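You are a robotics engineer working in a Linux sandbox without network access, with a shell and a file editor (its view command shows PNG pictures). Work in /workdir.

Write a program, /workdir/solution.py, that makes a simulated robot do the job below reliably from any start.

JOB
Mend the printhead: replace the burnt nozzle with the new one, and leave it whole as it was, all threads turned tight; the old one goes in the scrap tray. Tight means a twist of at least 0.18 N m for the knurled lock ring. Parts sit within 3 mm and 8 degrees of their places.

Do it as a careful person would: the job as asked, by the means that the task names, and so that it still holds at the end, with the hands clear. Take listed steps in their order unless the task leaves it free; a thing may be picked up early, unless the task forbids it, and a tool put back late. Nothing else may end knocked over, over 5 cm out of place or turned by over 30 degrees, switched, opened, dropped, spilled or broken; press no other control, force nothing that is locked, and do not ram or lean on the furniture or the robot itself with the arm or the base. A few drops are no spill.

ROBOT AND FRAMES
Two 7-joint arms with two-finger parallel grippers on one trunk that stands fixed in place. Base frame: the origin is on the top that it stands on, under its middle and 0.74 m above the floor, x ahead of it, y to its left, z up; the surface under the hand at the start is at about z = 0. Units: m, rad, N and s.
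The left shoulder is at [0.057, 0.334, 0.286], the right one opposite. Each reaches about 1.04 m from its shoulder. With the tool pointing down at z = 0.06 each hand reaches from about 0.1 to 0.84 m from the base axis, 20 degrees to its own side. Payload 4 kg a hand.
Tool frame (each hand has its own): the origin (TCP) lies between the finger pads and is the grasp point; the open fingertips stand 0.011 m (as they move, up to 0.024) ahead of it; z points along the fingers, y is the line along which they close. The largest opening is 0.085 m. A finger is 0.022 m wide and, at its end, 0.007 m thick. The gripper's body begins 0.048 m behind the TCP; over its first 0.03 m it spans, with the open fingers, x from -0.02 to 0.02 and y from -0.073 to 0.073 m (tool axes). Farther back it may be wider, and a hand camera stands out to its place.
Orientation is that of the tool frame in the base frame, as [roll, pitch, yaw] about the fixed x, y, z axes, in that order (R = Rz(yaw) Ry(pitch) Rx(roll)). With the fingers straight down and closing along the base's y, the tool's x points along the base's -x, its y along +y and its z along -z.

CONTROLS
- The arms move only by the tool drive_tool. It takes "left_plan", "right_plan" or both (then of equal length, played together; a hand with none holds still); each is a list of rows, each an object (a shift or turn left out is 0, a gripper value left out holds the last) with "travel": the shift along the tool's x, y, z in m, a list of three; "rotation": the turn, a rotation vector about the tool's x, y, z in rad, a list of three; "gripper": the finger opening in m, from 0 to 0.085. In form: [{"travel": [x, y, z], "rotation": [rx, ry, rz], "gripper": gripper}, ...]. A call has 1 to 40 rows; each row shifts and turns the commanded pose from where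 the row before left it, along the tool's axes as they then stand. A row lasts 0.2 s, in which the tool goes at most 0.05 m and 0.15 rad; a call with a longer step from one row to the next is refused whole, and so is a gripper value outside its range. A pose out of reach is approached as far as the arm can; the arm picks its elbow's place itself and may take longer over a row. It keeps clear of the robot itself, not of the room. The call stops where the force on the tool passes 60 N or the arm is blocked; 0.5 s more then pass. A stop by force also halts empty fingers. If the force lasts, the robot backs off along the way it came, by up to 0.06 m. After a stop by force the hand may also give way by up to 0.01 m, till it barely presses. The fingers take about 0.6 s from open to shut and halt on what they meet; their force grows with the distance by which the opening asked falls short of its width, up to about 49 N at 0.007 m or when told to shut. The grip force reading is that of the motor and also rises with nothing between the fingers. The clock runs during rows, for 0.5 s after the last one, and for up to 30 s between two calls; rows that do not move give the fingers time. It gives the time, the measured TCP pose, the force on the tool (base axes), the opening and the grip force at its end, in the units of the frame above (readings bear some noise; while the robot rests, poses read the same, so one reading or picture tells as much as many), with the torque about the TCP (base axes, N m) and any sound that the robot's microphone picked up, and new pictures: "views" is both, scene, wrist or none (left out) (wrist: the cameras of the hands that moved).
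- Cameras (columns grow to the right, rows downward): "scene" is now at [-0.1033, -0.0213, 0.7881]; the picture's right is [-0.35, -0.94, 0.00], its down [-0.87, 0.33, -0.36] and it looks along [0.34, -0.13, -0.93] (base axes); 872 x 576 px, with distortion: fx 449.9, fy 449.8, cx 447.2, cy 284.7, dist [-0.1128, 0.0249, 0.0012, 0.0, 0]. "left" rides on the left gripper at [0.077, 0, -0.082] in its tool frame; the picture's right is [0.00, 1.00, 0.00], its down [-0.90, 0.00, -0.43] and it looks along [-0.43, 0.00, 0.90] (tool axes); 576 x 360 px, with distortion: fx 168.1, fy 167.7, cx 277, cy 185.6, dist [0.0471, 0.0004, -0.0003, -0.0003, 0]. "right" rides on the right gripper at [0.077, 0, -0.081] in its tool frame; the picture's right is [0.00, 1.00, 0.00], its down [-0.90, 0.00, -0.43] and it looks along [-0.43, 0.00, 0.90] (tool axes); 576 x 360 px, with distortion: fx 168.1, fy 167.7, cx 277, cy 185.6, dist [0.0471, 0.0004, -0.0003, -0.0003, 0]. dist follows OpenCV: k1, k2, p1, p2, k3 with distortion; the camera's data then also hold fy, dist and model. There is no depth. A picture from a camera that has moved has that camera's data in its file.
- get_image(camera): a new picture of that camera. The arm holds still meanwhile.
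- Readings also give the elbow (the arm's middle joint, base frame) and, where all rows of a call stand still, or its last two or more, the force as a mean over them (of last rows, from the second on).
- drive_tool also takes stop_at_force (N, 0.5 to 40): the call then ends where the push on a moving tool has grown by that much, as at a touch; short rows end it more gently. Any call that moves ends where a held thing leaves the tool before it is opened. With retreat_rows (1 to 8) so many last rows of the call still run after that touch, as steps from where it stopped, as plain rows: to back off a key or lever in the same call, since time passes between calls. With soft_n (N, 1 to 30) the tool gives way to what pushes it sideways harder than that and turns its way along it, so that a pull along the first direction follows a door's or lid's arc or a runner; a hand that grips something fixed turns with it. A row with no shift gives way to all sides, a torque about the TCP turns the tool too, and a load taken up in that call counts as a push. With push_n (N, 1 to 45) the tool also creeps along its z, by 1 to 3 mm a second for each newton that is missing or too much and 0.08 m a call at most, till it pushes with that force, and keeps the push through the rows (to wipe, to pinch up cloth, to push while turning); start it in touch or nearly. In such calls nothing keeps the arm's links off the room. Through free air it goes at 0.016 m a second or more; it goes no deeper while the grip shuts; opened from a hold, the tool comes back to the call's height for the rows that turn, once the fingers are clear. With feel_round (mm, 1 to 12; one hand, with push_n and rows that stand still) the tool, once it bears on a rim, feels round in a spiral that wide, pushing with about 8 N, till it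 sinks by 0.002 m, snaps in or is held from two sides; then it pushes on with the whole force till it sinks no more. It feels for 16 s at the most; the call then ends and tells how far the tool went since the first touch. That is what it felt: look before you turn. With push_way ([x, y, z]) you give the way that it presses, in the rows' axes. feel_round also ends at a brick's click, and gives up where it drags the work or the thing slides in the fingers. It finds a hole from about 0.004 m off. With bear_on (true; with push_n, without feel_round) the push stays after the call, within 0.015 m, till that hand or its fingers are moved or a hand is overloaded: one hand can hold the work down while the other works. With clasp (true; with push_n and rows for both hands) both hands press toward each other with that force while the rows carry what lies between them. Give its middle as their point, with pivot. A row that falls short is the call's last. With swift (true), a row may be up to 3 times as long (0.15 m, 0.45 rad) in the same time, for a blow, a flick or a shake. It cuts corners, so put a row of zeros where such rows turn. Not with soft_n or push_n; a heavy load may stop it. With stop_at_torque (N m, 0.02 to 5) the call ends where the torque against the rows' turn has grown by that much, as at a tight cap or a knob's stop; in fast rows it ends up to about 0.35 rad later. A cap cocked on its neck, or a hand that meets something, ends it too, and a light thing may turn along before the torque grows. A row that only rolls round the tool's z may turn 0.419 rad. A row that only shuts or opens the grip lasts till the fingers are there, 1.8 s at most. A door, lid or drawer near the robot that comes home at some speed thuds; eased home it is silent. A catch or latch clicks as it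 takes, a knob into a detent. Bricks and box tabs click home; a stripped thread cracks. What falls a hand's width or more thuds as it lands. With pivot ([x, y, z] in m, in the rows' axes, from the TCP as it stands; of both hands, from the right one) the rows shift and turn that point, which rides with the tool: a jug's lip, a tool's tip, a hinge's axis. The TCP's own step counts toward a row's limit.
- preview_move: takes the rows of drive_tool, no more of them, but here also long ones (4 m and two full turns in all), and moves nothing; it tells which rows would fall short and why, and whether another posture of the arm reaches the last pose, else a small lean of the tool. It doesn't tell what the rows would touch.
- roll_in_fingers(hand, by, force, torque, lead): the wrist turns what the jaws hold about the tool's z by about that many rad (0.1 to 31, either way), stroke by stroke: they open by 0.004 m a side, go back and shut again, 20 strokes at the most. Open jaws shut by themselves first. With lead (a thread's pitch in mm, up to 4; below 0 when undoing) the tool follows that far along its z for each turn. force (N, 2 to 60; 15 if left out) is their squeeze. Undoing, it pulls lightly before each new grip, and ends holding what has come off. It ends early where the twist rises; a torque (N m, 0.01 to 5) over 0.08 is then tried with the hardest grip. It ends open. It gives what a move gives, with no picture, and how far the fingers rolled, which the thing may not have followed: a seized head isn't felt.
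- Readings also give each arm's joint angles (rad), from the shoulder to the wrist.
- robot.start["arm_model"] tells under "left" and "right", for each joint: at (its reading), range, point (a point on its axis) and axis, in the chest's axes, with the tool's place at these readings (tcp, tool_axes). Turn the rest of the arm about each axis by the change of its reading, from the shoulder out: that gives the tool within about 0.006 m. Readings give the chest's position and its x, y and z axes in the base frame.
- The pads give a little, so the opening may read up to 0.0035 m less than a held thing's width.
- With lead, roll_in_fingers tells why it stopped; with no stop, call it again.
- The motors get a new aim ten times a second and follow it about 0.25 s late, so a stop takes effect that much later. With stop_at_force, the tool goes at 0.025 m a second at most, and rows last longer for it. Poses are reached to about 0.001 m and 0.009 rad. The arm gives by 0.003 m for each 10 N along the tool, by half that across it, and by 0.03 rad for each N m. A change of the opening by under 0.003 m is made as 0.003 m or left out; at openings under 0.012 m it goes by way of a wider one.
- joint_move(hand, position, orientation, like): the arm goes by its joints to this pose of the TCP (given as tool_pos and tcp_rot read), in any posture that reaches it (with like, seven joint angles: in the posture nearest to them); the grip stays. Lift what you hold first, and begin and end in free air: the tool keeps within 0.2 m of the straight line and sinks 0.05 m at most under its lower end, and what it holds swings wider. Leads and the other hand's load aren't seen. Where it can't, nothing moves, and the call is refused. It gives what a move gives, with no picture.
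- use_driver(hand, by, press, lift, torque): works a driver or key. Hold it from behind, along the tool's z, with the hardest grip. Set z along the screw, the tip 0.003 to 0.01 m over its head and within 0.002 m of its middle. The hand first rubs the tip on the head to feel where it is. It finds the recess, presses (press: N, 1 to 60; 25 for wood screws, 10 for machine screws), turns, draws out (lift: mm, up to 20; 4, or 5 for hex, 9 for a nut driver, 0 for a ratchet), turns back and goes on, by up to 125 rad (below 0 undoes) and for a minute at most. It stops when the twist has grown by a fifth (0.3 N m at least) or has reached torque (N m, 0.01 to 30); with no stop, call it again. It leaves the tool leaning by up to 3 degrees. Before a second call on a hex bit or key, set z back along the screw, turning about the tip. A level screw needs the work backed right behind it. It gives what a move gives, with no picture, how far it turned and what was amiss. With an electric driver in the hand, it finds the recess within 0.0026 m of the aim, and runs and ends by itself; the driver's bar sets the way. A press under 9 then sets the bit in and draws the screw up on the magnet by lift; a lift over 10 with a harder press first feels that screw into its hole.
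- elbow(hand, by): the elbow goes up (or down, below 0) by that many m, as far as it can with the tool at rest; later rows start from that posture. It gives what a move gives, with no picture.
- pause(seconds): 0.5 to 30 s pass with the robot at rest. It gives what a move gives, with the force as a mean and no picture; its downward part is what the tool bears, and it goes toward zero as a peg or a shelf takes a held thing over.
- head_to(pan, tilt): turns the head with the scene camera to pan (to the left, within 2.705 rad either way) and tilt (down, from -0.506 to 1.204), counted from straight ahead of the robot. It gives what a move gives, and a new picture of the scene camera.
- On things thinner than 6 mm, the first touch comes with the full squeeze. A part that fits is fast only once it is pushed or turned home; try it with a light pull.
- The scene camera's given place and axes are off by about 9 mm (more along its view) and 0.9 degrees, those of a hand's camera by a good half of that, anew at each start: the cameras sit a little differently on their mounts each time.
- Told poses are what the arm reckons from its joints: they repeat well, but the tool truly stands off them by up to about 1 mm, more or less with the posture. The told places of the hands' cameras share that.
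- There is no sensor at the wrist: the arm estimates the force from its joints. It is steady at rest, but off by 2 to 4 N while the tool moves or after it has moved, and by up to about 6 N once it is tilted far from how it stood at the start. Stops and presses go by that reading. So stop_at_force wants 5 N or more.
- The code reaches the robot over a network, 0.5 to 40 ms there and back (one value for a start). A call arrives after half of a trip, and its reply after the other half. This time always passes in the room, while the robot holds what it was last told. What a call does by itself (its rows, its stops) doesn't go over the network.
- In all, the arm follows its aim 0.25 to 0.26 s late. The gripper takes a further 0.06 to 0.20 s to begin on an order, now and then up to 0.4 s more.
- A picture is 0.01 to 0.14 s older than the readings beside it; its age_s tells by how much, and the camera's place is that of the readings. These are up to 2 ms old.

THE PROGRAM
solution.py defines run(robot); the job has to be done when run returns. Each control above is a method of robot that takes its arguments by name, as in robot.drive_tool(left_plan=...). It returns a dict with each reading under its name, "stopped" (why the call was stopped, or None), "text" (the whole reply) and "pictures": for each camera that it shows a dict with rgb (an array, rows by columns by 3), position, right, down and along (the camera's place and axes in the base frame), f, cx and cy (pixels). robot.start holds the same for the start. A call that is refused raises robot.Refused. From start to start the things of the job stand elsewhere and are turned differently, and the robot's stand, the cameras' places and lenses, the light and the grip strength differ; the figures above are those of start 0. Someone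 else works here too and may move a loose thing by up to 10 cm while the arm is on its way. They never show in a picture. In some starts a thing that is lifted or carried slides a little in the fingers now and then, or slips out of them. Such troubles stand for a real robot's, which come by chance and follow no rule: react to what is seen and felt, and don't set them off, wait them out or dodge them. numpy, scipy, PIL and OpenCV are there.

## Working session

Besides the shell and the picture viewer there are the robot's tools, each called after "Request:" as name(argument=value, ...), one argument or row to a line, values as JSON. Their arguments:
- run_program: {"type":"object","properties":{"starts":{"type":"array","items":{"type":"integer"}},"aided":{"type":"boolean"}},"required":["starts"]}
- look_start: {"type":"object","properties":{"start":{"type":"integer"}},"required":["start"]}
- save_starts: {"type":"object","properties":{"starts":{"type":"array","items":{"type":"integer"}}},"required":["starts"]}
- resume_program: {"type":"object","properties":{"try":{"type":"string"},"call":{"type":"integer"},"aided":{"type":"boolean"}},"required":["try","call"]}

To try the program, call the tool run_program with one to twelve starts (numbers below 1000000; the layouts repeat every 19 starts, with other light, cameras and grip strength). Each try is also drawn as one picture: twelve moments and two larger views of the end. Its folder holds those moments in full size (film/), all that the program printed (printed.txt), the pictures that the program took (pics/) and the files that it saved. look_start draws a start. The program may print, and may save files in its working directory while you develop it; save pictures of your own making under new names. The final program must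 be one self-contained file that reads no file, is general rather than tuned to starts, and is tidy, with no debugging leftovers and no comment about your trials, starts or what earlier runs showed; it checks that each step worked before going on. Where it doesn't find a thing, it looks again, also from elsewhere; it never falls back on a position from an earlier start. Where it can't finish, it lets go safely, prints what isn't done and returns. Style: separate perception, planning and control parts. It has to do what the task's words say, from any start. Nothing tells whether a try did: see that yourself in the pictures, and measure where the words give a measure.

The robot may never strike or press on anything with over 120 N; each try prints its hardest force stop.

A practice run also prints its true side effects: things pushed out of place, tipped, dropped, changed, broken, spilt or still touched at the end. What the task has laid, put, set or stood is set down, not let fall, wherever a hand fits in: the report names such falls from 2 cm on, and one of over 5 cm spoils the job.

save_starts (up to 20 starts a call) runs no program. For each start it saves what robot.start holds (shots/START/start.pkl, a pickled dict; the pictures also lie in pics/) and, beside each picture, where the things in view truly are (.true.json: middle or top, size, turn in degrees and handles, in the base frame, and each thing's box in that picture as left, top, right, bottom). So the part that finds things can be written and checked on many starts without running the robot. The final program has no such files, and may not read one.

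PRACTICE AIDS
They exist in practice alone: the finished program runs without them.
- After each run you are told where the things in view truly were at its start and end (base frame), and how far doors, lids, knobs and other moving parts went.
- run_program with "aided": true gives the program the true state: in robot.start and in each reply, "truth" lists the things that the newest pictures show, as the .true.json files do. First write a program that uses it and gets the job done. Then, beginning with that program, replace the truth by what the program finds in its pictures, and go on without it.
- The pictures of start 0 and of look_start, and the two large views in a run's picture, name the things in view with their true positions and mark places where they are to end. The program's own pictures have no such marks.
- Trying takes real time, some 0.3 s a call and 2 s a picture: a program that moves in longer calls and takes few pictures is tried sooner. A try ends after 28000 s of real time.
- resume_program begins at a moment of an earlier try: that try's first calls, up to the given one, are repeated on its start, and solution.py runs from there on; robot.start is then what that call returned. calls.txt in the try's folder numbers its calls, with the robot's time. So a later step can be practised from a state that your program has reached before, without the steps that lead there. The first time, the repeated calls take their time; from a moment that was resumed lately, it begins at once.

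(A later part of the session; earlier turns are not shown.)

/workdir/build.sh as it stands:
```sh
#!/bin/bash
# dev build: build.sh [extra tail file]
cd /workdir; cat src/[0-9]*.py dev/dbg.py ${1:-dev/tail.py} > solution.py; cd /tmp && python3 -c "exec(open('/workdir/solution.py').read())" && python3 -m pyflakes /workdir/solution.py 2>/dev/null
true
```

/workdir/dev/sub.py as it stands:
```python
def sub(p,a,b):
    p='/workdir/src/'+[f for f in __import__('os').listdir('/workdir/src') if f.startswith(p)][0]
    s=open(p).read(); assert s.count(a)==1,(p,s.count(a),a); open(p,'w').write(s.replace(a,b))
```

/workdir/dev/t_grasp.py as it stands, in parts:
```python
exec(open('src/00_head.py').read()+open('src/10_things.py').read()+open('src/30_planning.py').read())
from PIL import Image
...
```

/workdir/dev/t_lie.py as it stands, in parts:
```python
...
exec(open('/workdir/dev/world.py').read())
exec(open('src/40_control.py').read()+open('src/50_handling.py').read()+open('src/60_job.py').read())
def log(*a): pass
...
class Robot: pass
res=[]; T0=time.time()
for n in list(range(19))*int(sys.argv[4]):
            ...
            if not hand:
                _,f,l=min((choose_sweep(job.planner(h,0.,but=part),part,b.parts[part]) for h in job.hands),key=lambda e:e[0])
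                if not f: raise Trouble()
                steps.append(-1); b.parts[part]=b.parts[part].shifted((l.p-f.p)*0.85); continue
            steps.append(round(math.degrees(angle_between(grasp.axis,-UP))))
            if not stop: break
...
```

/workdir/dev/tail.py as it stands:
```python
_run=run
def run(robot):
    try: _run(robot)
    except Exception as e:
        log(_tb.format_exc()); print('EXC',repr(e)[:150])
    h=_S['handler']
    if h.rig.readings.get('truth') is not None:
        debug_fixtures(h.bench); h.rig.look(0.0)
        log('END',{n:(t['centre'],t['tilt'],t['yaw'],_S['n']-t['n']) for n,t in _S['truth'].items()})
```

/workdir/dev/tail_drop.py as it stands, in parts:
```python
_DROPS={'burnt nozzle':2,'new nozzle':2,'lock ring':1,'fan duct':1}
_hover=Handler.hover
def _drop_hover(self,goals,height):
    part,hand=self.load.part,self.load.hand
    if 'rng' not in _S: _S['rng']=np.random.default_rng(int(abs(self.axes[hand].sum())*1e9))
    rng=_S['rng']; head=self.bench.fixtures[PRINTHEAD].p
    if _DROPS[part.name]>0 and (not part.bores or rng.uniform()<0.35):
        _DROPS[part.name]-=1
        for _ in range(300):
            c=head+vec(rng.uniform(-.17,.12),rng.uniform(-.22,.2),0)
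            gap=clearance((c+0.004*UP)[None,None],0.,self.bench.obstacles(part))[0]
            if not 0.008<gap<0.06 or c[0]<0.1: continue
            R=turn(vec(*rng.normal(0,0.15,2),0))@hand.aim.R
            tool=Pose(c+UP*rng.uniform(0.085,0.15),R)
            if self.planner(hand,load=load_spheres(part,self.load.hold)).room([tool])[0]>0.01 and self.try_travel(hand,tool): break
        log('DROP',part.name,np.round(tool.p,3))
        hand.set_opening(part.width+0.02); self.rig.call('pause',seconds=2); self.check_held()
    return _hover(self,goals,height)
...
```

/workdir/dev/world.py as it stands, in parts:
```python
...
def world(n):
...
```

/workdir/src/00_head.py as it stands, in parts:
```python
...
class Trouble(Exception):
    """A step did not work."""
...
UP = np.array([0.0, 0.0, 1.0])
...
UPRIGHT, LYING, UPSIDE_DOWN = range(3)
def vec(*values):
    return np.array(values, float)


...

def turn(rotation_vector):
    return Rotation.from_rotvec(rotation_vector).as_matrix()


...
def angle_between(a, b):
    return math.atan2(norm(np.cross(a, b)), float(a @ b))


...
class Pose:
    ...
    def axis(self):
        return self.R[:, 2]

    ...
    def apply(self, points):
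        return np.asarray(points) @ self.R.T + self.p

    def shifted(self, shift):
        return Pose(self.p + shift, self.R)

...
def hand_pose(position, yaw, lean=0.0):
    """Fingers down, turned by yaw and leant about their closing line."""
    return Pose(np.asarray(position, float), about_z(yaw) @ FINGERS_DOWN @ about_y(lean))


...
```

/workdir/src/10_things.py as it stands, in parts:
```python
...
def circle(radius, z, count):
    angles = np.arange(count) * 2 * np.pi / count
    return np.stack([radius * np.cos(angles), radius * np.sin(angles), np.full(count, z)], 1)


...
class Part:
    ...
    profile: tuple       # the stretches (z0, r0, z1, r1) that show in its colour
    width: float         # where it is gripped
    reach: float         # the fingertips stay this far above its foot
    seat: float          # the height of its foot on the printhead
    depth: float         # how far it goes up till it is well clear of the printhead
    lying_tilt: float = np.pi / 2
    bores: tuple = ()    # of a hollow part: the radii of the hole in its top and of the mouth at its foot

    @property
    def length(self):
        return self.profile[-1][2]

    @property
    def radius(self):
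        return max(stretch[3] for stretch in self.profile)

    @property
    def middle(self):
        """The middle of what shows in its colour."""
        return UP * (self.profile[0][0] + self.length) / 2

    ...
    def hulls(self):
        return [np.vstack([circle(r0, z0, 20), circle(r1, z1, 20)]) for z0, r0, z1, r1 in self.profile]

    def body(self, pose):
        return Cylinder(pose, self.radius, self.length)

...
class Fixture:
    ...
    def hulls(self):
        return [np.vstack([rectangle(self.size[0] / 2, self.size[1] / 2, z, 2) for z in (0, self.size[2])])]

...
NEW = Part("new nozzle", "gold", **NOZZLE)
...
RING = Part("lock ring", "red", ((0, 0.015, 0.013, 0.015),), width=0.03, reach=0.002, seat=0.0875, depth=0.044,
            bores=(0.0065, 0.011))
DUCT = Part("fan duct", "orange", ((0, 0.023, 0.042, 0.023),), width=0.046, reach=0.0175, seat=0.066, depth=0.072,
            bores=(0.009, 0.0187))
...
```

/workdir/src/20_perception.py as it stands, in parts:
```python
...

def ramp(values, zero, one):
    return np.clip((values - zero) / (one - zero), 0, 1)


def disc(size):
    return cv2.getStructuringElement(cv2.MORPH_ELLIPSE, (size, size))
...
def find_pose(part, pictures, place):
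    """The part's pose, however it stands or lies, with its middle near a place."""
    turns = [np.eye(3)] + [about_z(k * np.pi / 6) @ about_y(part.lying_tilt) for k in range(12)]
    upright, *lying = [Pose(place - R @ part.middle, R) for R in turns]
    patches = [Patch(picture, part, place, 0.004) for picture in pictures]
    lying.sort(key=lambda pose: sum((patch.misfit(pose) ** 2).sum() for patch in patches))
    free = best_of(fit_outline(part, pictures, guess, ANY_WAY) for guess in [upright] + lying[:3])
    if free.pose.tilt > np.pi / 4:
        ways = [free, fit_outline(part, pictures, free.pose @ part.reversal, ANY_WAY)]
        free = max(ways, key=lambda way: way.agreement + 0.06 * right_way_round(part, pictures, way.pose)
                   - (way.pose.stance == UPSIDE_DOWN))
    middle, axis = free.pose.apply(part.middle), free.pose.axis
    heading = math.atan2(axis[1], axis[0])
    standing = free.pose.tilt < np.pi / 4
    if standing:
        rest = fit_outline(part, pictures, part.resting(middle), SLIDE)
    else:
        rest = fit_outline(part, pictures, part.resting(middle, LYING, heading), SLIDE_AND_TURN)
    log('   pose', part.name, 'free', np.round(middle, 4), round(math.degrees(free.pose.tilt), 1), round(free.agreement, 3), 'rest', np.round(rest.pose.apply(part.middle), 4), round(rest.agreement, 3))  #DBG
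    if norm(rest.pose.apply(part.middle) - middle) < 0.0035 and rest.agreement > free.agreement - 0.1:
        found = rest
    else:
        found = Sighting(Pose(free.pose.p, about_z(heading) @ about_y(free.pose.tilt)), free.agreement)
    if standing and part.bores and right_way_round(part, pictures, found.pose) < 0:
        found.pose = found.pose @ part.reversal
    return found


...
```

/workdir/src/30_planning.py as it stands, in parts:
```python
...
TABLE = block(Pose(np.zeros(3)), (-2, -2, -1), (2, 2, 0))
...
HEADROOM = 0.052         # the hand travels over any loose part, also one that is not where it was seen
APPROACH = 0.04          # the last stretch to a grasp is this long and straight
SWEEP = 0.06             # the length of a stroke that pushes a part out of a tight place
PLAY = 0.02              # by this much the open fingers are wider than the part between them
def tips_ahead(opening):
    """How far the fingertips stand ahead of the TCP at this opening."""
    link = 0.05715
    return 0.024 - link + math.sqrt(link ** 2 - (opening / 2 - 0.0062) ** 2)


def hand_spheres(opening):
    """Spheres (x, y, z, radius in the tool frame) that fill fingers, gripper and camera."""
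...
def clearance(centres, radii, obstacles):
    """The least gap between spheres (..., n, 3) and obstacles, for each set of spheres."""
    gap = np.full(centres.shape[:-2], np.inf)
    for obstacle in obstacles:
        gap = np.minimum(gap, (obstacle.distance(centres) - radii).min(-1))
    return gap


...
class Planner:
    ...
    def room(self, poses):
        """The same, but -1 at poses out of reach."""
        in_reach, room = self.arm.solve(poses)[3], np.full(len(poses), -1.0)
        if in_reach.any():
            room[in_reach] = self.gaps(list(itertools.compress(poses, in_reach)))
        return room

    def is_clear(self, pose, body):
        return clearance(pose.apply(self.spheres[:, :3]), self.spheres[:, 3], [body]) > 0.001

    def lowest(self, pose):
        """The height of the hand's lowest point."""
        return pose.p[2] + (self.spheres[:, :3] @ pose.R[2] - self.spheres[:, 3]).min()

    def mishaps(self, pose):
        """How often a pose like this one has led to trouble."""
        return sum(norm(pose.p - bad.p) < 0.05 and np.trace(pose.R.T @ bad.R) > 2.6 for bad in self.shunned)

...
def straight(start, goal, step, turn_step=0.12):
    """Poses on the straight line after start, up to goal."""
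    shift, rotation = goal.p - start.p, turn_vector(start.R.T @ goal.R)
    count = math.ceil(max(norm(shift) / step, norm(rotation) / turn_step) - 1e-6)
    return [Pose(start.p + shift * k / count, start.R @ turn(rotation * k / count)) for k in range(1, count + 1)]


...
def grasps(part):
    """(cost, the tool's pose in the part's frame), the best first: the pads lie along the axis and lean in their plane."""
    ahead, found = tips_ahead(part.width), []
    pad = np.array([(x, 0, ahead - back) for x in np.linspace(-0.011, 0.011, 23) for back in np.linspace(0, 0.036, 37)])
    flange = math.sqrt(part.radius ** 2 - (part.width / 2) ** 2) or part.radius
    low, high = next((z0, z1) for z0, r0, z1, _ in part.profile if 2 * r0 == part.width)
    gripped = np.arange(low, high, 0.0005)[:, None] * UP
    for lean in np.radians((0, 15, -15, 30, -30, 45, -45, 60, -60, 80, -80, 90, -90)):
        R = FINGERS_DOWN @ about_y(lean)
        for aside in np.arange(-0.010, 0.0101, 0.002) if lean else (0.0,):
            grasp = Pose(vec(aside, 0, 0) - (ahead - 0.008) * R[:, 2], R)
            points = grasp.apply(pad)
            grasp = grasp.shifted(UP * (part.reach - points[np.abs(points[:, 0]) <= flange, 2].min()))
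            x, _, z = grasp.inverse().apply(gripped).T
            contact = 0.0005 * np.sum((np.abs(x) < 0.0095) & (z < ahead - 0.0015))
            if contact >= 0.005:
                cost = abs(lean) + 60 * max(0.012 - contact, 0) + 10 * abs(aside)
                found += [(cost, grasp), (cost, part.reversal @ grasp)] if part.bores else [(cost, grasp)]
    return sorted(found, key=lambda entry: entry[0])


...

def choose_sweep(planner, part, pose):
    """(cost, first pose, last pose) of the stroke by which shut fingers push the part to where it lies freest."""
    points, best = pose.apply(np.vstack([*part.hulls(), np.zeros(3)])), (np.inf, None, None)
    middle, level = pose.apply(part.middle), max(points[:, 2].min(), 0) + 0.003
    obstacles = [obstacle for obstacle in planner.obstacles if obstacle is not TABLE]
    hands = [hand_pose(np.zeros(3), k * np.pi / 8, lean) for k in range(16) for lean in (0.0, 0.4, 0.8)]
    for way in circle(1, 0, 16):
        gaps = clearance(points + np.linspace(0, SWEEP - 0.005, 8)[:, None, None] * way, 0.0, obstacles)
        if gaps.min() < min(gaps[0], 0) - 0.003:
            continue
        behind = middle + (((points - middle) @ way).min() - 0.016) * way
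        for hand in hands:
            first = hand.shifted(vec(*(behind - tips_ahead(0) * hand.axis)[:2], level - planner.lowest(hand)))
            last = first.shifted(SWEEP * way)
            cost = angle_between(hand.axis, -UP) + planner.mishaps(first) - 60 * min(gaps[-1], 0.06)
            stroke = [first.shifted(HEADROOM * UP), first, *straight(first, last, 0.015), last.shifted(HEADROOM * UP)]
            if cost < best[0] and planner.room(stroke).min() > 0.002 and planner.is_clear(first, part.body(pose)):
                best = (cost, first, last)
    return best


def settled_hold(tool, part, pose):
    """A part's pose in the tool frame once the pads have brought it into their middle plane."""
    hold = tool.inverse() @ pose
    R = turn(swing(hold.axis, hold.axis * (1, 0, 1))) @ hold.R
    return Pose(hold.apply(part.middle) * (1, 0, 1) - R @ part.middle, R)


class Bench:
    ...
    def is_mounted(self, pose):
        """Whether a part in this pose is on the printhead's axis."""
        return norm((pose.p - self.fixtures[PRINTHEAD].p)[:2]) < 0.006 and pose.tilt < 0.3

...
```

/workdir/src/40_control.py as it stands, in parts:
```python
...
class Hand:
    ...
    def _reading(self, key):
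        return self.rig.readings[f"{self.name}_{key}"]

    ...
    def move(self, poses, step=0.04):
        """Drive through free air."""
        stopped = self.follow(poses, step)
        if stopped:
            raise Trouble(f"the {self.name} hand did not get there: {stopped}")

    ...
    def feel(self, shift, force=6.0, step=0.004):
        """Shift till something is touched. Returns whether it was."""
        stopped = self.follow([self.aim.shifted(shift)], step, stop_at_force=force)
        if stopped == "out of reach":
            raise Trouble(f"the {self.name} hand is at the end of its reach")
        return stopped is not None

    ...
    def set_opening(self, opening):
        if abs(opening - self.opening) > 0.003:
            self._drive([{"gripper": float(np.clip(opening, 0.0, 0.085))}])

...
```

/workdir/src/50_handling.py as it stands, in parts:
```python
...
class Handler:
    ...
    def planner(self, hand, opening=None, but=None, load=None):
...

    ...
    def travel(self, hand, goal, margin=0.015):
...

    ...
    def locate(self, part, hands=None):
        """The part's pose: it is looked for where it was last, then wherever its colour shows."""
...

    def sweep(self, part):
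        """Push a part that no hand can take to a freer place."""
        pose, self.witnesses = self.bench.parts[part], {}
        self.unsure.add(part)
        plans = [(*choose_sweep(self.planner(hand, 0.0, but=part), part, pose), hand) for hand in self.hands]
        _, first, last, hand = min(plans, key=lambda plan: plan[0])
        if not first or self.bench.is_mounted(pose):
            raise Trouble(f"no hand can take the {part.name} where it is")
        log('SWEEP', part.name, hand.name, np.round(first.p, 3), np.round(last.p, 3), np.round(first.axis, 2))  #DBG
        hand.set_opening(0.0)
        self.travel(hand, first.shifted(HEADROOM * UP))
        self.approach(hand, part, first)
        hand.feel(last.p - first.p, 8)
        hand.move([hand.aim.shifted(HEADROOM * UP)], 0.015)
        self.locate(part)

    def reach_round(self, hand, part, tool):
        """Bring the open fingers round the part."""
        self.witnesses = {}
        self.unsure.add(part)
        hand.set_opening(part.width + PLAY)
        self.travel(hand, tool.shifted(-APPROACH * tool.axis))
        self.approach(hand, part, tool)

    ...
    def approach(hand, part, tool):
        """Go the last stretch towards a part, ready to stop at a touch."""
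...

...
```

```bash
cd /workdir && cat > dev/t_gr.py <<'E'
exec(open('/workdir/dev/world.py').read())
for part in (NEW,RING,DUCT):
    out=collections.defaultdict(list) if 0 else {}
    for c,g in grasps(part):
        a=round(math.degrees(angle_between(g.axis,-UP)))
        if g.axis[0]>=-1e-9 and a<=100: out.setdefault(a,[]).append(f"{g.p[0]*1000:.0f}:{c:.2f}")
    print(part.name,len(grasps(part)))
    for a,v in sorted(out.items()): print('  ',a,*v)
E
OMP_NUM_THREADS=1 python3 dev/t_gr.py
python3 - <<'E'
exec(open('dev/sub.py').read())
sub('20','''def ramp(values, zero, one):
    return np.clip((values - zero) / (one - zero), 0, 1)


''','')
sub('00','''def turn(rotation_vector):''','''def ramp(values, zero, one):
    return np.clip((values - zero) / (one - zero), 0, 1)


def turn(rotation_vector):''')
sub('30','''            contact = 0.0005 * np.sum((np.abs(x) < 0.0095) & (z < ahead - 0.0015))
            if contact >= 0.005:''','''            contact = 0.0005 * np.sum((np.abs(x) < 0.0095) * ramp(ahead - z, 0.001, 0.005))
            if contact >= 0.0035:''')
sub('40','''    @property
    def force(self):
        return np.array(self._reading("contact_force"))

''','')
sub('40','''    @property
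    def angles(self):
        return np.array(self._reading("joint angles"))

''','')
E
echo ---; OMP_NUM_THREADS=1 python3 dev/t_gr.py
```

```text
new nozzle 107
   0 0:0.03
   15 -4:0.38 2:0.38 -0:0.39 -6:0.40 -2:0.40 -8:0.42 -10:0.44 -12:0.46 4:0.49
   30 -4:0.65 -6:0.69 -8:0.73 -2:0.73 -12:0.77 -10:0.78 -14:0.79 -16:0.84 0:0.96
   45 -9:0.87 -11:0.97 -7:0.98 -13:1.11 -5:1.12 -15:1.22 -19:1.26 -3:1.26 -17:1.27 -1:1.28
   60 -14:1.14 -16:1.22 -12:1.22 -10:1.30 -8:1.35 -4:1.36 -6:1.37 -18:1.45
   80 -20:1.47 -18:1.48 -16:1.49 -12:1.50 -14:1.51 -10:1.52 -8:1.54 -6:1.56
   90 -16:1.60 -18:1.62 -14:1.62 -20:1.64 -12:1.64 -22:1.66 -10:1.66 -8:1.68 -6:1.70
lock ring 154
   0 0:0.18
   15 2:0.53 0:0.54 -2:0.55 -4:0.56 -6:0.61 4:0.64 -8:0.66 -10:0.71 -12:0.73
   30 -4:0.80 -6:0.84 -8:0.88 -2:0.88
   45 -9:1.02 -11:1.12 -7:1.13 -5:1.27
   60 -13:1.29 -15:1.37 -11:1.37 -9:1.45
   80 -19:1.62 -17:1.63 -15:1.64 -13:1.66 -11:1.71 -9:1.76 -7:1.78 -5:1.83
   90 -15:1.75 -15:1.75 -13:1.77 -17:1.77 -17:1.77 -13:1.77 -11:1.79 -19:1.79 -19:1.79 -11:1.79 -9:1.81 -21:1.81 -21:1.81 -9:1.81 -7:1.83 -7:1.83 -5:1.85 -5:1.85
   100 -19:1.62 -17:1.63 -15:1.64 -13:1.66 -11:1.71 -9:1.76 -7:1.78 -5:1.83
fan duct 234
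   0 0:0.00
   15 -3:0.26 -5:0.28 -1:0.28 -7:0.30 1:0.30 -9:0.32 3:0.32 5:0.34 7:0.36 -11:0.37
   30 -7:0.52 -9:0.54 -5:0.54 -11:0.56 -3:0.56 -13:0.58 -1:0.58 1:0.60 3:0.62 -15:0.84
   45 -10:0.79 -12:0.81 -8:0.81 -14:0.83 -6:0.83 -4:0.85 -2:0.87 0:0.89 -16:0.94 -18:1.20
   60 -12:1.05 -14:1.07 -10:1.07 -16:1.09 -8:1.09 -6:1.11 -4:1.13 -2:1.15 -18:1.20 -20:1.52
   80 -13:1.40 -15:1.42 -11:1.42 -17:1.44 -9:1.44 -19:1.46 -7:1.46 -5:1.48 -3:1.50
   90 -13:1.57 -13:1.57 -11:1.59 -15:1.59 -15:1.59 -11:1.59 -9:1.61 -17:1.61 -17:1.61 -9:1.61 -7:1.63 -19:1.63 -19:1.63 -7:1.63 -5:1.65 -5:1.65 -3:1.67 -3:1.67
   100 -13:1.40 -11:1.42 -15:1.42 -9:1.44 -17:1.44 -7:1.46 -19:1.46 -5:1.48 -3:1.50
---
new nozzle 99
   0 0:0.10
   15 -4:0.46 2:0.47 -2:0.48 -6:0.49 -0:0.49 -8:0.51 4:0.51 -10:0.53 -12:0.55
   30 -4:0.75 -2:0.75 -6:0.80 -8:0.85 -12:0.88 -10:0.88 -14:0.91 -16:0.94 0:0.96
   45 -7:0.99 -9:0.99 -11:1.09 -5:1.12 -13:1.23 -3:1.26 -1:1.28 -15:1.33
   60 -12:1.22 -14:1.22 -10:1.30 -8:1.35 -4:1.36 -6:1.37 -16:1.41
   80 -16:1.49 -12:1.50 -18:1.50 -14:1.51 -10:1.52 -8:1.54 -6:1.56 -20:1.77
   90 -16:1.60 -18:1.62 -14:1.62 -12:1.64 -10:1.66 -8:1.68 -6:1.70 -20:1.81
lock ring 162
   0 0:0.26
   15 2:0.62 0:0.64 -2:0.65 4:0.66 -4:0.66 -6:0.71 -8:0.76 -10:0.82 -12:0.84
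   30 -4:0.90 -2:0.90 -6:0.95 -8:1.00 0:1.11
   45 -7:1.14 -9:1.14 -11:1.24 -5:1.27
   60 -11:1.37 -13:1.37 -9:1.45 -7:1.56 -15:1.56 -5:1.64
   80 -15:1.64 -17:1.65 -13:1.66 -11:1.71 -9:1.76 -7:1.78 -5:1.83 -19:1.88
   90 -15:1.75 -15:1.75 -13:1.77 -17:1.77 -17:1.77 -13:1.77 -11:1.79 -11:1.79 -9:1.81 -9:1.81 -7:1.83 -7:1.83 -5:1.85 -5:1.85 -19:1.93 -19:1.93
   100 -15:1.64 -17:1.65 -13:1.66 -11:1.71 -9:1.76 -7:1.78 -5:1.83 -19:1.88
fan duct 230
   0 0:0.00
   15 -3:0.26 -5:0.28 -1:0.28 -7:0.30 1:0.30 -9:0.32 3:0.32 5:0.34 7:0.36 -11:0.48
   30 -7:0.52 -9:0.54 -5:0.54 -11:0.56 -3:0.56 -1:0.58 1:0.60 3:0.62 -13:0.64 -15:0.94
   45 -10:0.79 -12:0.81 -8:0.81 -14:0.83 -6:0.83 -4:0.85 -2:0.87 0:0.89 -16:1.06 -18:1.32
   60 -12:1.05 -14:1.07 -10:1.07 -8:1.09 -16:1.10 -6:1.11 -4:1.13 -2:1.15 -18:1.39
   80 -13:1.40 -15:1.42 -11:1.42 -17:1.44 -9:1.44 -7:1.46 -5:1.48 -3:1.50 -19:1.89
   90 -13:1.57 -13:1.57 -11:1.59 -15:1.59 -15:1.59 -11:1.59 -9:1.61 -17:1.61 -17:1.61 -9:1.61 -7:1.63 -7:1.63 -5:1.65 -5:1.65 -3:1.67 -3:1.67 -19:2.07 -19:2.07
   100 -13:1.40 -11:1.42 -15:1.42 -9:1.44 -17:1.44 -7:1.46 -5:1.48 -3:1.50 -19:1.89
```

```bash
cd /workdir && cat dev/off.py | head -20; sed -i 's/steps.append(round(math.degrees(angle_between(grasp.axis,-UP))))/steps.append(round(math.degrees(angle_between(grasp.axis,-UP)))); G[(round(np.hypot(*grasp.p[:2])*1000),steps[-1])]+=1/; s/^res=\[\]; T0/import collections; G=collections.Counter(); res=[]; T0/' dev/t_lie.py && echo 'print(G.most_common())' >> dev/t_lie.py && (OMP_NUM_THREADS=1 timeout 500 python3 dev/t_lie.py 1 new 1 2 > /tmp/a.txt & OMP_NUM_THREADS=1 timeout 500 python3 dev/t_lie.py 1 burnt 1 2 > /tmp/b.txt; wait; cat /tmp/a.txt /tmp/b.txt)
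```

```text
import sys,time,pickle,glob,os
os.chdir('/workdir')
def log(*a): print(*a)
exec(''.join(open(f'src/{n}.py').read() for n in ('00_head','10_things','20_perception','30_planning')))
from PIL import Image
def load(f,mount=True):
    d=pickle.load(open(f,'rb'))
    if isinstance(d['rgb'],bytes): d['rgb']=cv2.imdecode(np.frombuffer(d['rgb'],np.uint8),1)
    p=Picture(d); p.data=d; p.file=f
    if mount and 'mount' in d: p.camera=p.camera.remounted(Pose(*d['mount']))
    K=np.array([[d['f'],0,d['cx']],[0,d['fy'],d['cy']],[0,0,1]]); p.rgb=cv2.undistort(d['rgb'],K,np.array(d['dist']))
    return p
def true(p,name):
    return next((t for t in p.data['truth'] or [] if t['name']==name and 'centre' in t),None)
def crop(p,point,half,scale,pts=(),lines=(),img=None,label=None):
    c=np.round(p.camera.project(point)).astype(int); a=cv2.copyMakeBorder(p.rgb if img is None else img,400,400,400,400,0)
    c=c.clip(-300,np.array(p.size)+300)
    a=cv2.resize(a[c[1]-half+400:c[1]+half+400,c[0]-half+400:c[0]+half+400],None,fx=scale,fy=scale,interpolation=cv2.INTER_CUBIC)
    f=lambda q:np.round(((np.asarray(q)-c+half+0.5)*scale-0.5)*16).astype(np.int32)
    for q in pts: cv2.circle(a,tuple(f(q).tolist()),24,(0,255,0),-1,cv2.LINE_AA,4)
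   0 [-0.039  0.014] [0.25 0.08] [-0.6 -0.8 -0.1] gap 0.0 [-1, 90] views 3
   3 [-0.063  0.075] [0.23 0.19] [ 0.3 -0.9 -0.1] gap 0.001 [-1, 90] views 3
   4 [-0.007 -0.071] [ 0.23 -0.01] [ 1.  -0.1 -0.1] gap 0.0 [-1, 90] views 3
   14 [-0.068  0.001] [0.27 0.02] [ 0.3  0.9 -0.1] gap 0.005 [-1, 90, 90] views 3
   5 [-0.065  0.026] [ 0.22 -0.06] [ 0.3  0.9 -0.1] gap 0.002 [-1, 90] views 3
   7 [0.033 0.096] [0.22 0.11] [-0.7 -0.7 -0.1] gap 0.0 [-1, 90] views 3
   9 [-0.078  0.007] [0.26 0.12] [ 0.7  0.7 -0.1] gap 0.001 [-1, 90, 90] views 3
   11 [-0.147  0.163] [0.04 0.08] [ 0.7 -0.7 -0.1] gap 0.03 [-1, -1, -1, 90] views 3
   15 [0.062 0.012] [ 0.3  -0.07] [-0.3  0.9 -0.1] gap 0.001 [-1, 90] views 3
['new', '1', '2'] 0 of 38 [ 0 27  8  2  1] 2.4
[((20, 90), 41), ((16, 30), 1)]
   3 [-0.052 -0.071] [0.24 0.04] [ 1.  -0.1 -0.1] gap 0.0 [-1, 90] views 3
   4 [-0.022 -0.179] [ 0.22 -0.11] [ 0.7  0.7 -0.1] gap 0.007 [-1, 90] views 3
   5 [-0.02  -0.179] [ 0.27 -0.26] [ 0.8  0.6 -0.1] gap 0.006 [-1, -1, 90] views 3
   6 [-0.085 -0.207] [ 0.21 -0.24] [ 1.   0.1 -0.1] gap 0.0 ['STUCK'] views 3
   10 [ 0.084 -0.183] [ 0.42 -0.22] [-0.6 -0.8 -0.1] gap 0.01 [-1, 90] views 3
   11 [ 0.021 -0.192] [ 0.21 -0.28] [-0.5  0.9 -0.1] gap 0.0 [-1, -1, 90] views 3
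   13 [-0.016 -0.108] [0.27 0.01] [ 0.3  0.9 -0.1] gap 0.001 [-1, -1, 90] views 3
   17 [-0.008 -0.11 ] [0.28 0.01] [ 0.3  0.9 -0.1] gap 0.002 [-1, -1, 90] views 3
   18 [-0.039 -0.105] [ 0.25 -0.04] [ 0.5  0.9 -0.1] gap 0.0 [-1, -1, 90] views 3
   4 [ 0.002 -0.135] [ 0.24 -0.07] [ 0.3 -1.  -0.1] gap 0.002 [-1, -1, 90] views 3
   5 [ 0.063 -0.088] [ 0.35 -0.17] [-1.   0.2 -0.1] gap 0.011 [-1, 90] views 3
   7 [-0.087  0.058] [0.1  0.07] [-0.1 -1.  -0.1] gap 0.037 [-1, -1, 90] views 3
   9 [-0.042 -0.061] [0.3  0.05] [ 0.8 -0.6 -0.1] gap 0.002 [-1, 90] views 3
   11 [-0.109 -0.106] [ 0.08 -0.19] [-0.3 -0.9 -0.1] gap 0.078 [-1, -1, 90] views 3
   12 [-0.056 -0.287] [ 0.28 -0.17] [-0.4  0.9 -0.1] gap 0.011 [-1, 90] views 3
   14 [-0.007 -0.064] [ 0.33 -0.05] [-0.7 -0.7 -0.1] gap 0.006 [-1, 90] views 3
   16 [ 0.027 -0.064] [ 0.37 -0.1 ] [-0.9 -0.4 -0.1] gap 0.0 [-1, 90] views 3
   17 [-0.024 -0.174] [ 0.27 -0.06] [ 1.   0.2 -0.1] gap 0.002 ['STUCK'] views 3
   18 [ 0.082 -0.032] [0.37 0.03] [-0.6 -0.8 -0.1] gap 0.0 ['STUCK'] views 3
['burnt', '1', '2'] 3 of 38 [ 0 22  8  8] 5.4
[((20, 90), 35)]
```

```bash
cd /workdir && python3 - <<'E'
exec(open('dev/sub.py').read())
sub('30','if contact >= 0.0035:','if contact >= 0.003:')
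s=open('src/30_planning.py').read()
a=s.index('def choose_sweep'); b=s.index('def settled_hold')
s=s[:a]+'''def drag_starts(part, pose, _):
    """Fingertip poses from which open fingers take a lying part by its ends."""
    hands = [hand_pose(pose.apply(UP * part.length / 2), pose.heading + side * np.pi / 2) for side in (-1, 1)]
    return [hand.shifted(aside * hand.R[:, 0]) for hand in hands for aside in (0.0, -0.006, 0.006)]


def push_starts(part, pose, way):
    """Fingertip poses from which shut fingers push a part one way."""
    middle, fingers = pose.apply(part.middle), hand_spheres(0.0)
    behind = middle + (((pose.apply(part.points()) - middle) @ way).min() - 0.016) * way
    hands = [hand_pose(behind, k * np.pi / 8, lean) for k in range(16) for lean in (0.0, 0.4, 0.8)]
    return [hand for hand in hands
            if clearance(hand.apply(fingers[:, :3] - tips_ahead(0) * UP), fingers[:, 3], [part.body(pose)]) > 0.001]


def choose_sweep(planner, part, pose, starts):
    """(cost, first pose, last pose) of the stroke along the table that brings the part to where it lies freest."""
    points, best = pose.apply(part.points()), (np.inf, None, None)
    level = max(points[:, 2].min(), 0) + 0.002
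    obstacles = [obstacle for obstacle in planner.obstacles if obstacle is not TABLE]
    for way in circle(1, 0, 16):
        gaps = clearance(points + np.linspace(0, SWEEP - 0.005, 8)[:, None, None] * way, 0.0, obstacles)
        if gaps.min() < min(gaps[0], 0) - 0.003:
            continue
        for tips in starts(part, pose, way):
            first = tips.shifted(-tips_ahead(0) * tips.axis)
            first = first.shifted(UP * (level - planner.lowest(first)))
            last = first.shifted(SWEEP * way)
            cost = angle_between(first.axis, -UP) + planner.mishaps(first) - 60 * min(gaps[-1], 0.06)
            stroke = [first.shifted(HEADROOM * UP), first, *straight(first, last, 0.015), last.shifted(HEADROOM * UP)]
            if cost < best[0] and planner.room(stroke).min() > 0.0015:
                best = (cost, first, last)
    return best


'''+s[b:]
open('src/30_planning.py','w').write(s)
sub('30','''    def is_clear(self, pose, body):
        return clearance(pose.apply(self.spheres[:, :3]), self.spheres[:, 3], [body]) > 0.001

''','')
sub('30',"the length of a stroke that pushes a part out of a tight place","the length of a stroke that brings a part out of a tight place")
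sub('10','''    def body(self, pose):''','''    def points(self):
        """Points on its outside, down to its foot."""
        return np.vstack([*self.hulls(), np.zeros(3)])

    def body(self, pose):''')
sub('00','''    @property
    def stance(self):''','''    @property
    def heading(self):
        return math.atan2(self.axis[1], self.axis[0])

    @property
    def stance(self):''')
sub('20','''    middle, axis = free.pose.apply(part.middle), free.pose.axis
    heading = math.atan2(axis[1], axis[0])
''','''    middle, heading = free.pose.apply(part.middle), free.pose.heading
''')
s=open('src/50_handling.py').read()
a=s.index('    def sweep(self'); b=s.index('    def reach_round')
s=s[:a]+'''    def plan_sweep(self, part):
        """(hand, its opening, first pose, last pose). A lying part is dragged by its ends if it can be, else pushed."""
        pose = self.bench.parts[part]
        means = [(drag_starts, part.length, PLAY)] * (pose.stance == LYING) + [(push_starts, 0.0, 0.0)]
        for starts, width, play in [] if self.bench.is_mounted(pose) else means:
            planners = {hand: self.planner(hand, width + play, part, hand_spheres(width)) for hand in self.hands}
            plans = [(*choose_sweep(planner, part, pose, starts), hand) for hand, planner in planners.items()]
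            _, first, last, hand = min(plans, key=lambda plan: plan[0])
            if first:
                return hand, width + play, first, last
        raise Trouble(f"no hand can take the {part.name} where it is")

    def sweep(self, part):
        """Bring a part that no hand can take to a freer place."""
        self.witnesses = {}
        self.unsure.add(part)
        hand, opening, first, last = self.plan_sweep(part)
        log('SWEEP', part.name, hand.name, opening, np.round(first.p, 3), np.round(last.p, 3), np.round(first.axis, 2))  #DBG
        hand.set_opening(opening)
        self.travel(hand, first.shifted(HEADROOM * UP))
        self.approach(hand, part, first)
        hand.set_opening(min(opening, part.length - 0.004))
        hand.feel(last.p - first.p, 8)
        hand.set_opening(opening)
        hand.move([hand.aim.shifted(HEADROOM * UP)], 0.015)
        self.locate(part)

'''+s[b:]
open('src/50_handling.py','w').write(s)
s=open('dev/t_lie.py').read()
s=s.replace('''                _,f,l=min((choose_sweep(job.planner(h,0.,but=part),part,b.parts[part]) for h in job.hands),key=lambda e:e[0])
                if not f: raise Trouble()
                steps.append(-1);''','''                _,o,f,l=job.plan_sweep(part)
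                steps.append(-2 if o else -1);''')
open('dev/t_lie.py','w').write(s)
E
(OMP_NUM_THREADS=1 timeout 500 python3 dev/t_lie.py 1 new 1 2 > /tmp/a.txt 2>&1 & OMP_NUM_THREADS=1 timeout 500 python3 dev/t_lie.py 1 burnt 1 2 > /tmp/b.txt 2>&1; wait; cat /tmp/a.txt /tmp/b.txt)
```

```text
   0 [-0.039  0.014] [0.25 0.08] [-0.6 -0.8 -0.1] gap 0.0 [-1, 90] views 3
   3 [-0.063  0.075] [0.23 0.19] [ 0.3 -0.9 -0.1] gap 0.001 [-1, 90] views 3
   4 [-0.007 -0.071] [ 0.23 -0.01] [ 1.  -0.1 -0.1] gap 0.0 [-1, 90] views 3
   14 [-0.068  0.001] [0.27 0.02] [ 0.3  0.9 -0.1] gap 0.005 [-1, 90, 45] views 3
   7 [0.033 0.096] [0.22 0.11] [-0.7 -0.7 -0.1] gap 0.0 [-1, 90] views 3
   9 [-0.078  0.007] [0.26 0.12] [ 0.7  0.7 -0.1] gap 0.001 [-1, -2, 90] views 3
   11 [-0.147  0.163] [0.04 0.08] [ 0.7 -0.7 -0.1] gap 0.03 [-1, -1, -2, 90] views 3
   15 [0.062 0.012] [ 0.3  -0.07] [-0.3  0.9 -0.1] gap 0.001 [-1, 90] views 3
['new', '1', '2'] 0 of 38 [ 0 27  8  2  1] 2.2
[((20, 90), 39), ((19, 45), 1), ((16, 30), 1)]
   4 [-0.022 -0.179] [ 0.22 -0.11] [ 0.7  0.7 -0.1] gap 0.007 [-1, 90] views 3
   5 [-0.02  -0.179] [ 0.27 -0.26] [ 0.8  0.6 -0.1] gap 0.006 [-1, -2, 45] views 3
   6 [-0.085 -0.207] [ 0.21 -0.24] [ 1.   0.1 -0.1] gap 0.0 ['STUCK'] views 3
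   10 [ 0.084 -0.183] [ 0.42 -0.22] [-0.6 -0.8 -0.1] gap 0.01 [-1, 90] views 3
   11 [ 0.021 -0.192] [ 0.21 -0.28] [-0.5  0.9 -0.1] gap 0.0 [-1, -2, 90] views 3
   13 [-0.016 -0.108] [0.27 0.01] [ 0.3  0.9 -0.1] gap 0.001 [-1, -1, 90] views 3
   17 [-0.008 -0.11 ] [0.28 0.01] [ 0.3  0.9 -0.1] gap 0.002 [-1, -2, 90] views 3
   18 [-0.039 -0.105] [ 0.25 -0.04] [ 0.5  0.9 -0.1] gap 0.0 [-1, -2, 90] views 3
   4 [ 0.002 -0.135] [ 0.24 -0.07] [ 0.3 -1.  -0.1] gap 0.002 [-1, -2, 90] views 3
   7 [-0.087  0.058] [0.1  0.07] [-0.1 -1.  -0.1] gap 0.037 [-1, -2, 90] views 3
   9 [-0.042 -0.061] [0.3  0.05] [ 0.8 -0.6 -0.1] gap 0.002 [-1, 90] views 3
   11 [-0.109 -0.106] [ 0.08 -0.19] [-0.3 -0.9 -0.1] gap 0.078 [-1, -2, -2, 90] views 3
   12 [-0.056 -0.287] [ 0.28 -0.17] [-0.4  0.9 -0.1] gap 0.011 [-1, 90] views 3
   14 [-0.007 -0.064] [ 0.33 -0.05] [-0.7 -0.7 -0.1] gap 0.006 [-1, 90] views 3
   16 [ 0.027 -0.064] [ 0.37 -0.1 ] [-0.9 -0.4 -0.1] gap 0.0 [-1, 90] views 3
   17 [-0.024 -0.174] [ 0.27 -0.06] [ 1.   0.2 -0.1] gap 0.002 [-1, -2, 90] views 3
   18 [ 0.082 -0.032] [0.37 0.03] [-0.6 -0.8 -0.1] gap 0.0 ['STUCK'] views 3
['burnt', '1', '2'] 2 of 38 [ 0 21  8  8  1] 5.9
[((20, 90), 33), ((19, 45), 3)]
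```

```bash
cd /workdir && python3 - <<'E'
exec(open('dev/sub.py').read())
sub('30','middle, fingers = pose.apply(part.middle), hand_spheres(0.0)','middle, fingers = pose.apply(UP * part.length / 2), hand_spheres(0.0)')
E
(OMP_NUM_THREADS=1 timeout 560 python3 dev/t_lie.py 2 burnt 1 3 > /tmp/a.txt 2>&1 & OMP_NUM_THREADS=1 timeout 560 python3 dev/t_lie.py 1 burnt 1 2 > /tmp/b.txt 2>&1; wait; grep -E "STUCK|LOOP|of|Err" /tmp/a.txt /tmp/b.txt)
```

```text
/tmp/a.txt:   6 [-0.019 -0.188] [ 0.27 -0.22] [ 0.6  0.8 -0.1] gap 0.002 ['STUCK'] views 3
/tmp/a.txt:['burnt', '1', '3'] 1 of 57 [ 0 30 23  4] 4.8
/tmp/b.txt:   11 [ 0.021 -0.192] [ 0.21 -0.28] [-0.5  0.9 -0.1] gap 0.0 ['STUCK'] views 3
/tmp/b.txt:   17 [-0.024 -0.174] [ 0.27 -0.06] [ 1.   0.2 -0.1] gap 0.002 ['STUCK'] views 3
/tmp/b.txt:   18 [ 0.082 -0.032] [0.37 0.03] [-0.6 -0.8 -0.1] gap 0.0 ['STUCK'] views 3
/tmp/b.txt:['burnt', '1', '2'] 3 of 38 [ 0 22  7  9] 5.9
```

```bash
cd /workdir && python3 - <<'E'
exec(open('dev/sub.py').read())
s=open('src/30_planning.py').read()
a=s.index('def drag_starts'); b=s.index('def settled_hold')
s=s[:a]+'''def drag_starts(part, pose, _):
    """Poses of the fingertips from which open fingers take a lying part by its ends."""
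    hands = [hand_pose(pose.apply(part.centre), pose.heading + side * np.pi / 2) for side in (-1, 1)]
    return [hand.shifted(aside * hand.R[:, 0]) for hand in hands for aside in (0.0, -0.006, 0.006)]


def push_starts(part, pose, way):
    """Poses of the fingertips from which shut fingers push a part one way."""
    centre, fingers = pose.apply(part.centre), hand_spheres(0.0) - vec(0, 0, tips_ahead(0.0), 0)
    behind = centre + (((pose.apply(part.points()) - centre) @ way).min() - 0.016) * way
    hands = [hand_pose(behind + aside * np.cross(UP, way), k * np.pi / 8, lean)
             for aside in (0.0, -0.006, 0.006) for k in range(16) for lean in (0.0, 0.4, 0.8)]
    gaps = clearance(np.array([hand.apply(fingers[:, :3]) for hand in hands]), fingers[:, 3], [part.body(pose)])
    return list(itertools.compress(hands, gaps > 0.001))


def choose_sweep(planner, part, pose, starts):
    """(cost, first pose, last pose) of the stroke along the table that brings the part to where it lies freest."""
    points, best = pose.apply(part.points()), (np.inf, None, None)
    level = max(points[:, 2].min(), 0) + 0.002
    obstacles = [obstacle for obstacle in planner.obstacles if obstacle is not TABLE]
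    for way in circle(1, 0, 16):
        gaps = clearance(points + np.linspace(0, SWEEP - 0.005, 8)[:, None, None] * way, 0.0, obstacles)
        if gaps.min() < min(gaps[0], 0) - 0.003:
            continue
        firsts = [tips.shifted(-tips_ahead(0.0) * tips.axis) for tips in starts(part, pose, way)]
        firsts = [first.shifted(UP * (level - planner.lowest(first))) for first in firsts]
        for first in itertools.compress(firsts, planner.room(firsts) > 0.0015 if firsts else ()):
            last = first.shifted(SWEEP * way)
            cost = angle_between(first.axis, -UP) + planner.mishaps(first) - 60 * min(gaps[-1], 0.06)
            stroke = [first.shifted(HEADROOM * UP), *straight(first, last, 0.015), last.shifted(HEADROOM * UP)]
            if cost < best[0] and planner.room(stroke).min() > 0.0015:
                best = (cost, first, last)
    return best


'''+s[b:]
open('src/30_planning.py','w').write(s)
sub('10','''    @property
    def middle(self):
        """The middle of what shows in its colour."""''','''    @property
    def centre(self):
        return UP * self.length / 2

    @property
    def middle(self):
        """The middle of what shows in its colour."""''')
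E
(OMP_NUM_THREADS=1 timeout 560 python3 dev/t_lie.py 2 burnt 1 3 > /tmp/a.txt 2>&1 & OMP_NUM_THREADS=1 timeout 560 python3 dev/t_lie.py 1 burnt 1 2 > /tmp/b.txt 2>&1; wait; grep -E "STUCK|LOOP|of|Err" /tmp/a.txt /tmp/b.txt)
```

```text
/tmp/a.txt:['burnt', '1', '3'] 0 of 57 [ 0 29 24  4] 4.9
/tmp/b.txt:   18 [ 0.082 -0.032] [0.37 0.03] [-0.6 -0.8 -0.1] gap 0.0 ['STUCK'] views 3
/tmp/b.txt:['burnt', '1', '2'] 1 of 38 [ 0 20  9  8  1] 6.3
```

```bash
cd /workdir && sed -e "s/'lock ring':1,'fan duct':1/'lock ring':0,'fan duct':0/" -e "s/0.008<gap<0.06/0.008<gap<0.028/" dev/tail_drop.py > dev/tail_drop2.py && ./build.sh dev/tail_drop2.py
```

```text
(no output)
```

Request:
run_program(
  starts=[57,64,58,60,62,65],
  aided=true,
)

```text
start 57: the program ran to its end; ended at 1111 s after 481 calls; force stops 0; side effects: none; picture: runs/029_start57/film.png
truly, at the start (base frame, m): new nozzle middle [0.158, 0.051, 0.023], turned -156.0 degrees; knurled lock ring middle [0.29, 0.065, 0.094], turned -90.0 degrees; fan duct middle [0.29, 0.065, 0.087], turned -90.0 degrees; burnt nozzle middle [0.29, 0.065, 0.097], turned -90.0 degrees; scrap tray top [0.29, -0.175, 0.004], turned -90.0 degrees; nozzle holder middle [0.27, 0.255, 0.014], turned -90.0 degrees; scrap tray middle [0.29, -0.175, 0.013], turned -90.0 degrees; printhead leaflet middle [0.622, -0.008, 0.133], turned -90.0 degrees
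truly, at the end (base frame, m): new nozzle middle [0.29, 0.065, 0.097], turned -154.0 degrees; knurled lock ring middle [0.29, 0.065, 0.094], turned -173.0 degrees; fan duct middle [0.29, 0.065, 0.087], turned -91.0 degrees; burnt nozzle middle [0.286, -0.168, 0.012], turned 128.0 degrees; scrap tray top [0.29, -0.175, 0.004], turned -90.0 degrees; nozzle holder middle [0.27, 0.255, 0.014], turned -90.0 degrees; scrap tray middle [0.29, -0.175, 0.013], turned -90.0 degrees
Trouble: the burnt nozzle has left the fingers.
Trouble: the burnt nozzle has left the fingers.
Trouble: the new nozzle has left the fingers.
Trouble: the new nozzle has left the fingers.
Done.

start 64: the program ran to its end; ended at 1235 s after 537 calls; force stops 0; side effects: none; picture: runs/029_start64/film.png
truly, at the start (base frame, m): new nozzle middle [0.205, 0.293, 0.023], turned -159.0 degrees; fan duct middle [0.19, 0.015, 0.087], turned -90.0 degrees; burnt nozzle middle [0.19, 0.015, 0.097], turned -90.0 degrees; scrap tray top [0.19, -0.225, 0.004], turned -90.0 degrees; printhead leaflet middle [0.448, -0.069, 0.133], turned -90.0 degrees; scrap tray middle [0.19, -0.225, 0.013], turned -90.0 degrees; nozzle holder middle [0.17, 0.205, 0.014], turned -90.0 degrees
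truly, at the end (base frame, m): new nozzle middle [0.066, 0.124, 0.008], turned -78.0 degrees; knurled lock ring middle [0.291, 0.056, 0.007], turned -148.0 degrees; fan duct middle [0.271, -0.105, 0.021], turned -60.0 degrees; burnt nozzle middle [0.186, -0.222, 0.012], turned 57.0 degrees; scrap tray top [0.19, -0.225, 0.004], turned -90.0 degrees; printhead leaflet middle [0.448, -0.069, 0.133], turned -90.0 degrees; scrap tray middle [0.19, -0.225, 0.013], turned -90.0 degrees; nozzle holder middle [0.17, 0.205, 0.014], turned -90.0 degrees
Trouble: the burnt nozzle has left the fingers.
Trouble: the burnt nozzle has left the fingers.
Trouble: the new nozzle has left the fingers.
Trouble: there is no clear way for the right hand.
Trouble: there is no clear way for the right hand.
Trouble: there is no clear way for the right hand.
Trouble: there is no clear way for the right hand.
Trouble: there is no clear way for the right hand.
Trouble: there is no clear way for the right hand.
Trouble: there is no clear way for the right hand.
Not done: put the new nozzle in; screw the lock ring tight; press the fan duct home; take the hands clear.

start 58: the program ran to its end; ended at 1115 s after 471 calls; force stops 0; side effects: none; picture: runs/029_start58/film.png
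truly, at the start (base frame, m): new nozzle middle [0.18, 0.06, 0.023], turned 156.0 degrees; knurled lock ring middle [0.34, 0.115, 0.094], turned -90.0 degrees; fan duct middle [0.34, 0.115, 0.087], turned -90.0 degrees; burnt nozzle middle [0.34, 0.115, 0.097], turned -90.0 degrees; scrap tray top [0.34, -0.125, 0.004], turned -90.0 degrees; nozzle holder middle [0.32, 0.305, 0.014], turned -90.0 degrees; printhead leaflet middle [0.653, 0.112, 0.133], turned -88.0 degrees; scrap tray middle [0.34, -0.125, 0.013], turned -90.0 degrees
truly, at the end (base frame, m): new nozzle middle [0.34, 0.115, 0.097], turned -25.0 degrees; knurled lock ring middle [0.34, 0.115, 0.094], turned -167.0 degrees; fan duct middle [0.34, 0.115, 0.087], turned -89.0 degrees; burnt nozzle middle [0.347, -0.123, 0.012], turned 146.0 degrees; scrap tray top [0.34, -0.125, 0.004], turned -90.0 degrees; nozzle holder middle [0.32, 0.305, 0.014], turned -90.0 degrees; scrap tray middle [0.34, -0.125, 0.013], turned -90.0 degrees
Trouble: the burnt nozzle has left the fingers.
Trouble: the burnt nozzle has left the fingers.
Trouble: the new nozzle has left the fingers.
Trouble: the new nozzle has left the fingers.
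Done.

start 60: the program ran to its end; ended at 1088 s after 460 calls; force stops 0; side effects: none; picture: runs/029_start60/film.png
truly, at the start (base frame, m): new nozzle middle [0.124, 0.27, 0.023], turned -169.0 degrees; fan duct middle [0.29, 0.115, 0.087], turned -90.0 degrees; burnt nozzle middle [0.29, 0.115, 0.097], turned -90.0 degrees; scrap tray top [0.29, -0.125, 0.004], turned -90.0 degrees; scrap tray middle [0.29, -0.125, 0.013], turned -90.0 degrees; printhead leaflet middle [0.495, 0.192, 0.133], turned -97.0 degrees; nozzle holder middle [0.27, 0.305, 0.014], turned -90.0 degrees
truly, at the end (base frame, m): new nozzle middle [0.29, 0.115, 0.097], turned -97.0 degrees; knurled lock ring middle [0.29, 0.115, 0.094], turned -147.0 degrees; fan duct middle [0.29, 0.115, 0.087], turned -90.0 degrees; burnt nozzle middle [0.292, -0.138, 0.012], turned 14.0 degrees; scrap tray top [0.29, -0.125, 0.004], turned -90.0 degrees; printhead leaflet middle [0.496, 0.192, 0.133], turned -97.0 degrees; nozzle holder middle [0.27, 0.305, 0.014], turned -90.0 degrees; scrap tray middle [0.29, -0.125, 0.013], turned -90.0 degrees
Trouble: the burnt nozzle has left the fingers.
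Trouble: the burnt nozzle has left the fingers.
Trouble: the new nozzle has left the fingers.
Trouble: the new nozzle has left the fingers.
Done.

start 62: the program ran to its end; ended at 1268 s after 528 calls; force stops 0; side effects: none; picture: runs/029_start62/film.png
truly, at the start (base frame, m): new nozzle middle [0.115, 0.053, 0.023], turned 105.0 degrees; fan duct middle [0.29, -0.085, 0.087], turned -90.0 degrees; burnt nozzle middle [0.29, -0.085, 0.097], turned -90.0 degrees; scrap tray top [0.29, -0.325, 0.004], turned -90.0 degrees; printhead leaflet middle [0.511, -0.163, 0.133], turned -87.0 degrees; scrap tray middle [0.29, -0.325, 0.013], turned -90.0 degrees; nozzle holder middle [0.27, 0.105, 0.014], turned -90.0 degrees
truly, at the end (base frame, m): new nozzle middle [0.29, -0.085, 0.097], turned -129.0 degrees; knurled lock ring middle [0.29, -0.085, 0.094], turned -147.0 degrees; fan duct middle [0.29, -0.085, 0.087], turned -91.0 degrees; burnt nozzle middle [0.279, -0.335, 0.012], turned 169.0 degrees; scrap tray top [0.29, -0.327, 0.004], turned -91.0 degrees; scrap tray middle [0.29, -0.327, 0.013], turned -91.0 degrees; printhead leaflet middle [0.513, -0.163, 0.133], turned -88.0 degrees; nozzle holder middle [0.27, 0.105, 0.014], turned -90.0 degrees
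Trouble: the burnt nozzle has left the fingers.
Trouble: the burnt nozzle has left the fingers.
Trouble: the new nozzle has left the fingers.
Trouble: the new nozzle has left the fingers.
Done.

start 65: the program ran to its end; ended at 1457 s after 600 calls; force stops 0; side effects: none; picture: runs/029_start65/film.png
truly, at the start (base frame, m): new nozzle middle [0.124, -0.028, 0.023], turned -147.0 degrees; knurled lock ring middle [0.29, -0.035, 0.094], turned -90.0 degrees; fan duct middle [0.29, -0.035, 0.087], turned -90.0 degrees; burnt nozzle middle [0.29, -0.035, 0.097], turned -90.0 degrees; scrap tray top [0.29, -0.275, 0.004], turned -90.0 degrees; printhead leaflet middle [0.555, 0.033, 0.133], turned -87.0 degrees; nozzle holder middle [0.27, 0.155, 0.014], turned -90.0 degrees; scrap tray middle [0.29, -0.275, 0.013], turned -90.0 degrees
truly, at the end (base frame, m): new nozzle middle [0.29, -0.035, 0.097], turned -168.0 degrees; knurled lock ring middle [0.29, -0.035, 0.094], turned -131.0 degrees; fan duct middle [0.29, -0.035, 0.087], turned -90.0 degrees; burnt nozzle middle [0.276, -0.267, 0.012], turned 137.0 degrees; scrap tray top [0.29, -0.275, 0.004], turned -90.0 degrees; scrap tray middle [0.29, -0.275, 0.013], turned -90.0 degrees; nozzle holder middle [0.27, 0.155, 0.014], turned -90.0 degrees
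Trouble: the burnt nozzle has left the fingers.
Trouble: the burnt nozzle has left the fingers.
Trouble: the new nozzle has left the fingers.
Trouble: no hand can take the new nozzle where it is.
Trouble: no hand can take the new nozzle where it is.
Trouble: no hand can take the new nozzle where it is.
Trouble: the new nozzle has left the fingers.
Done.
```

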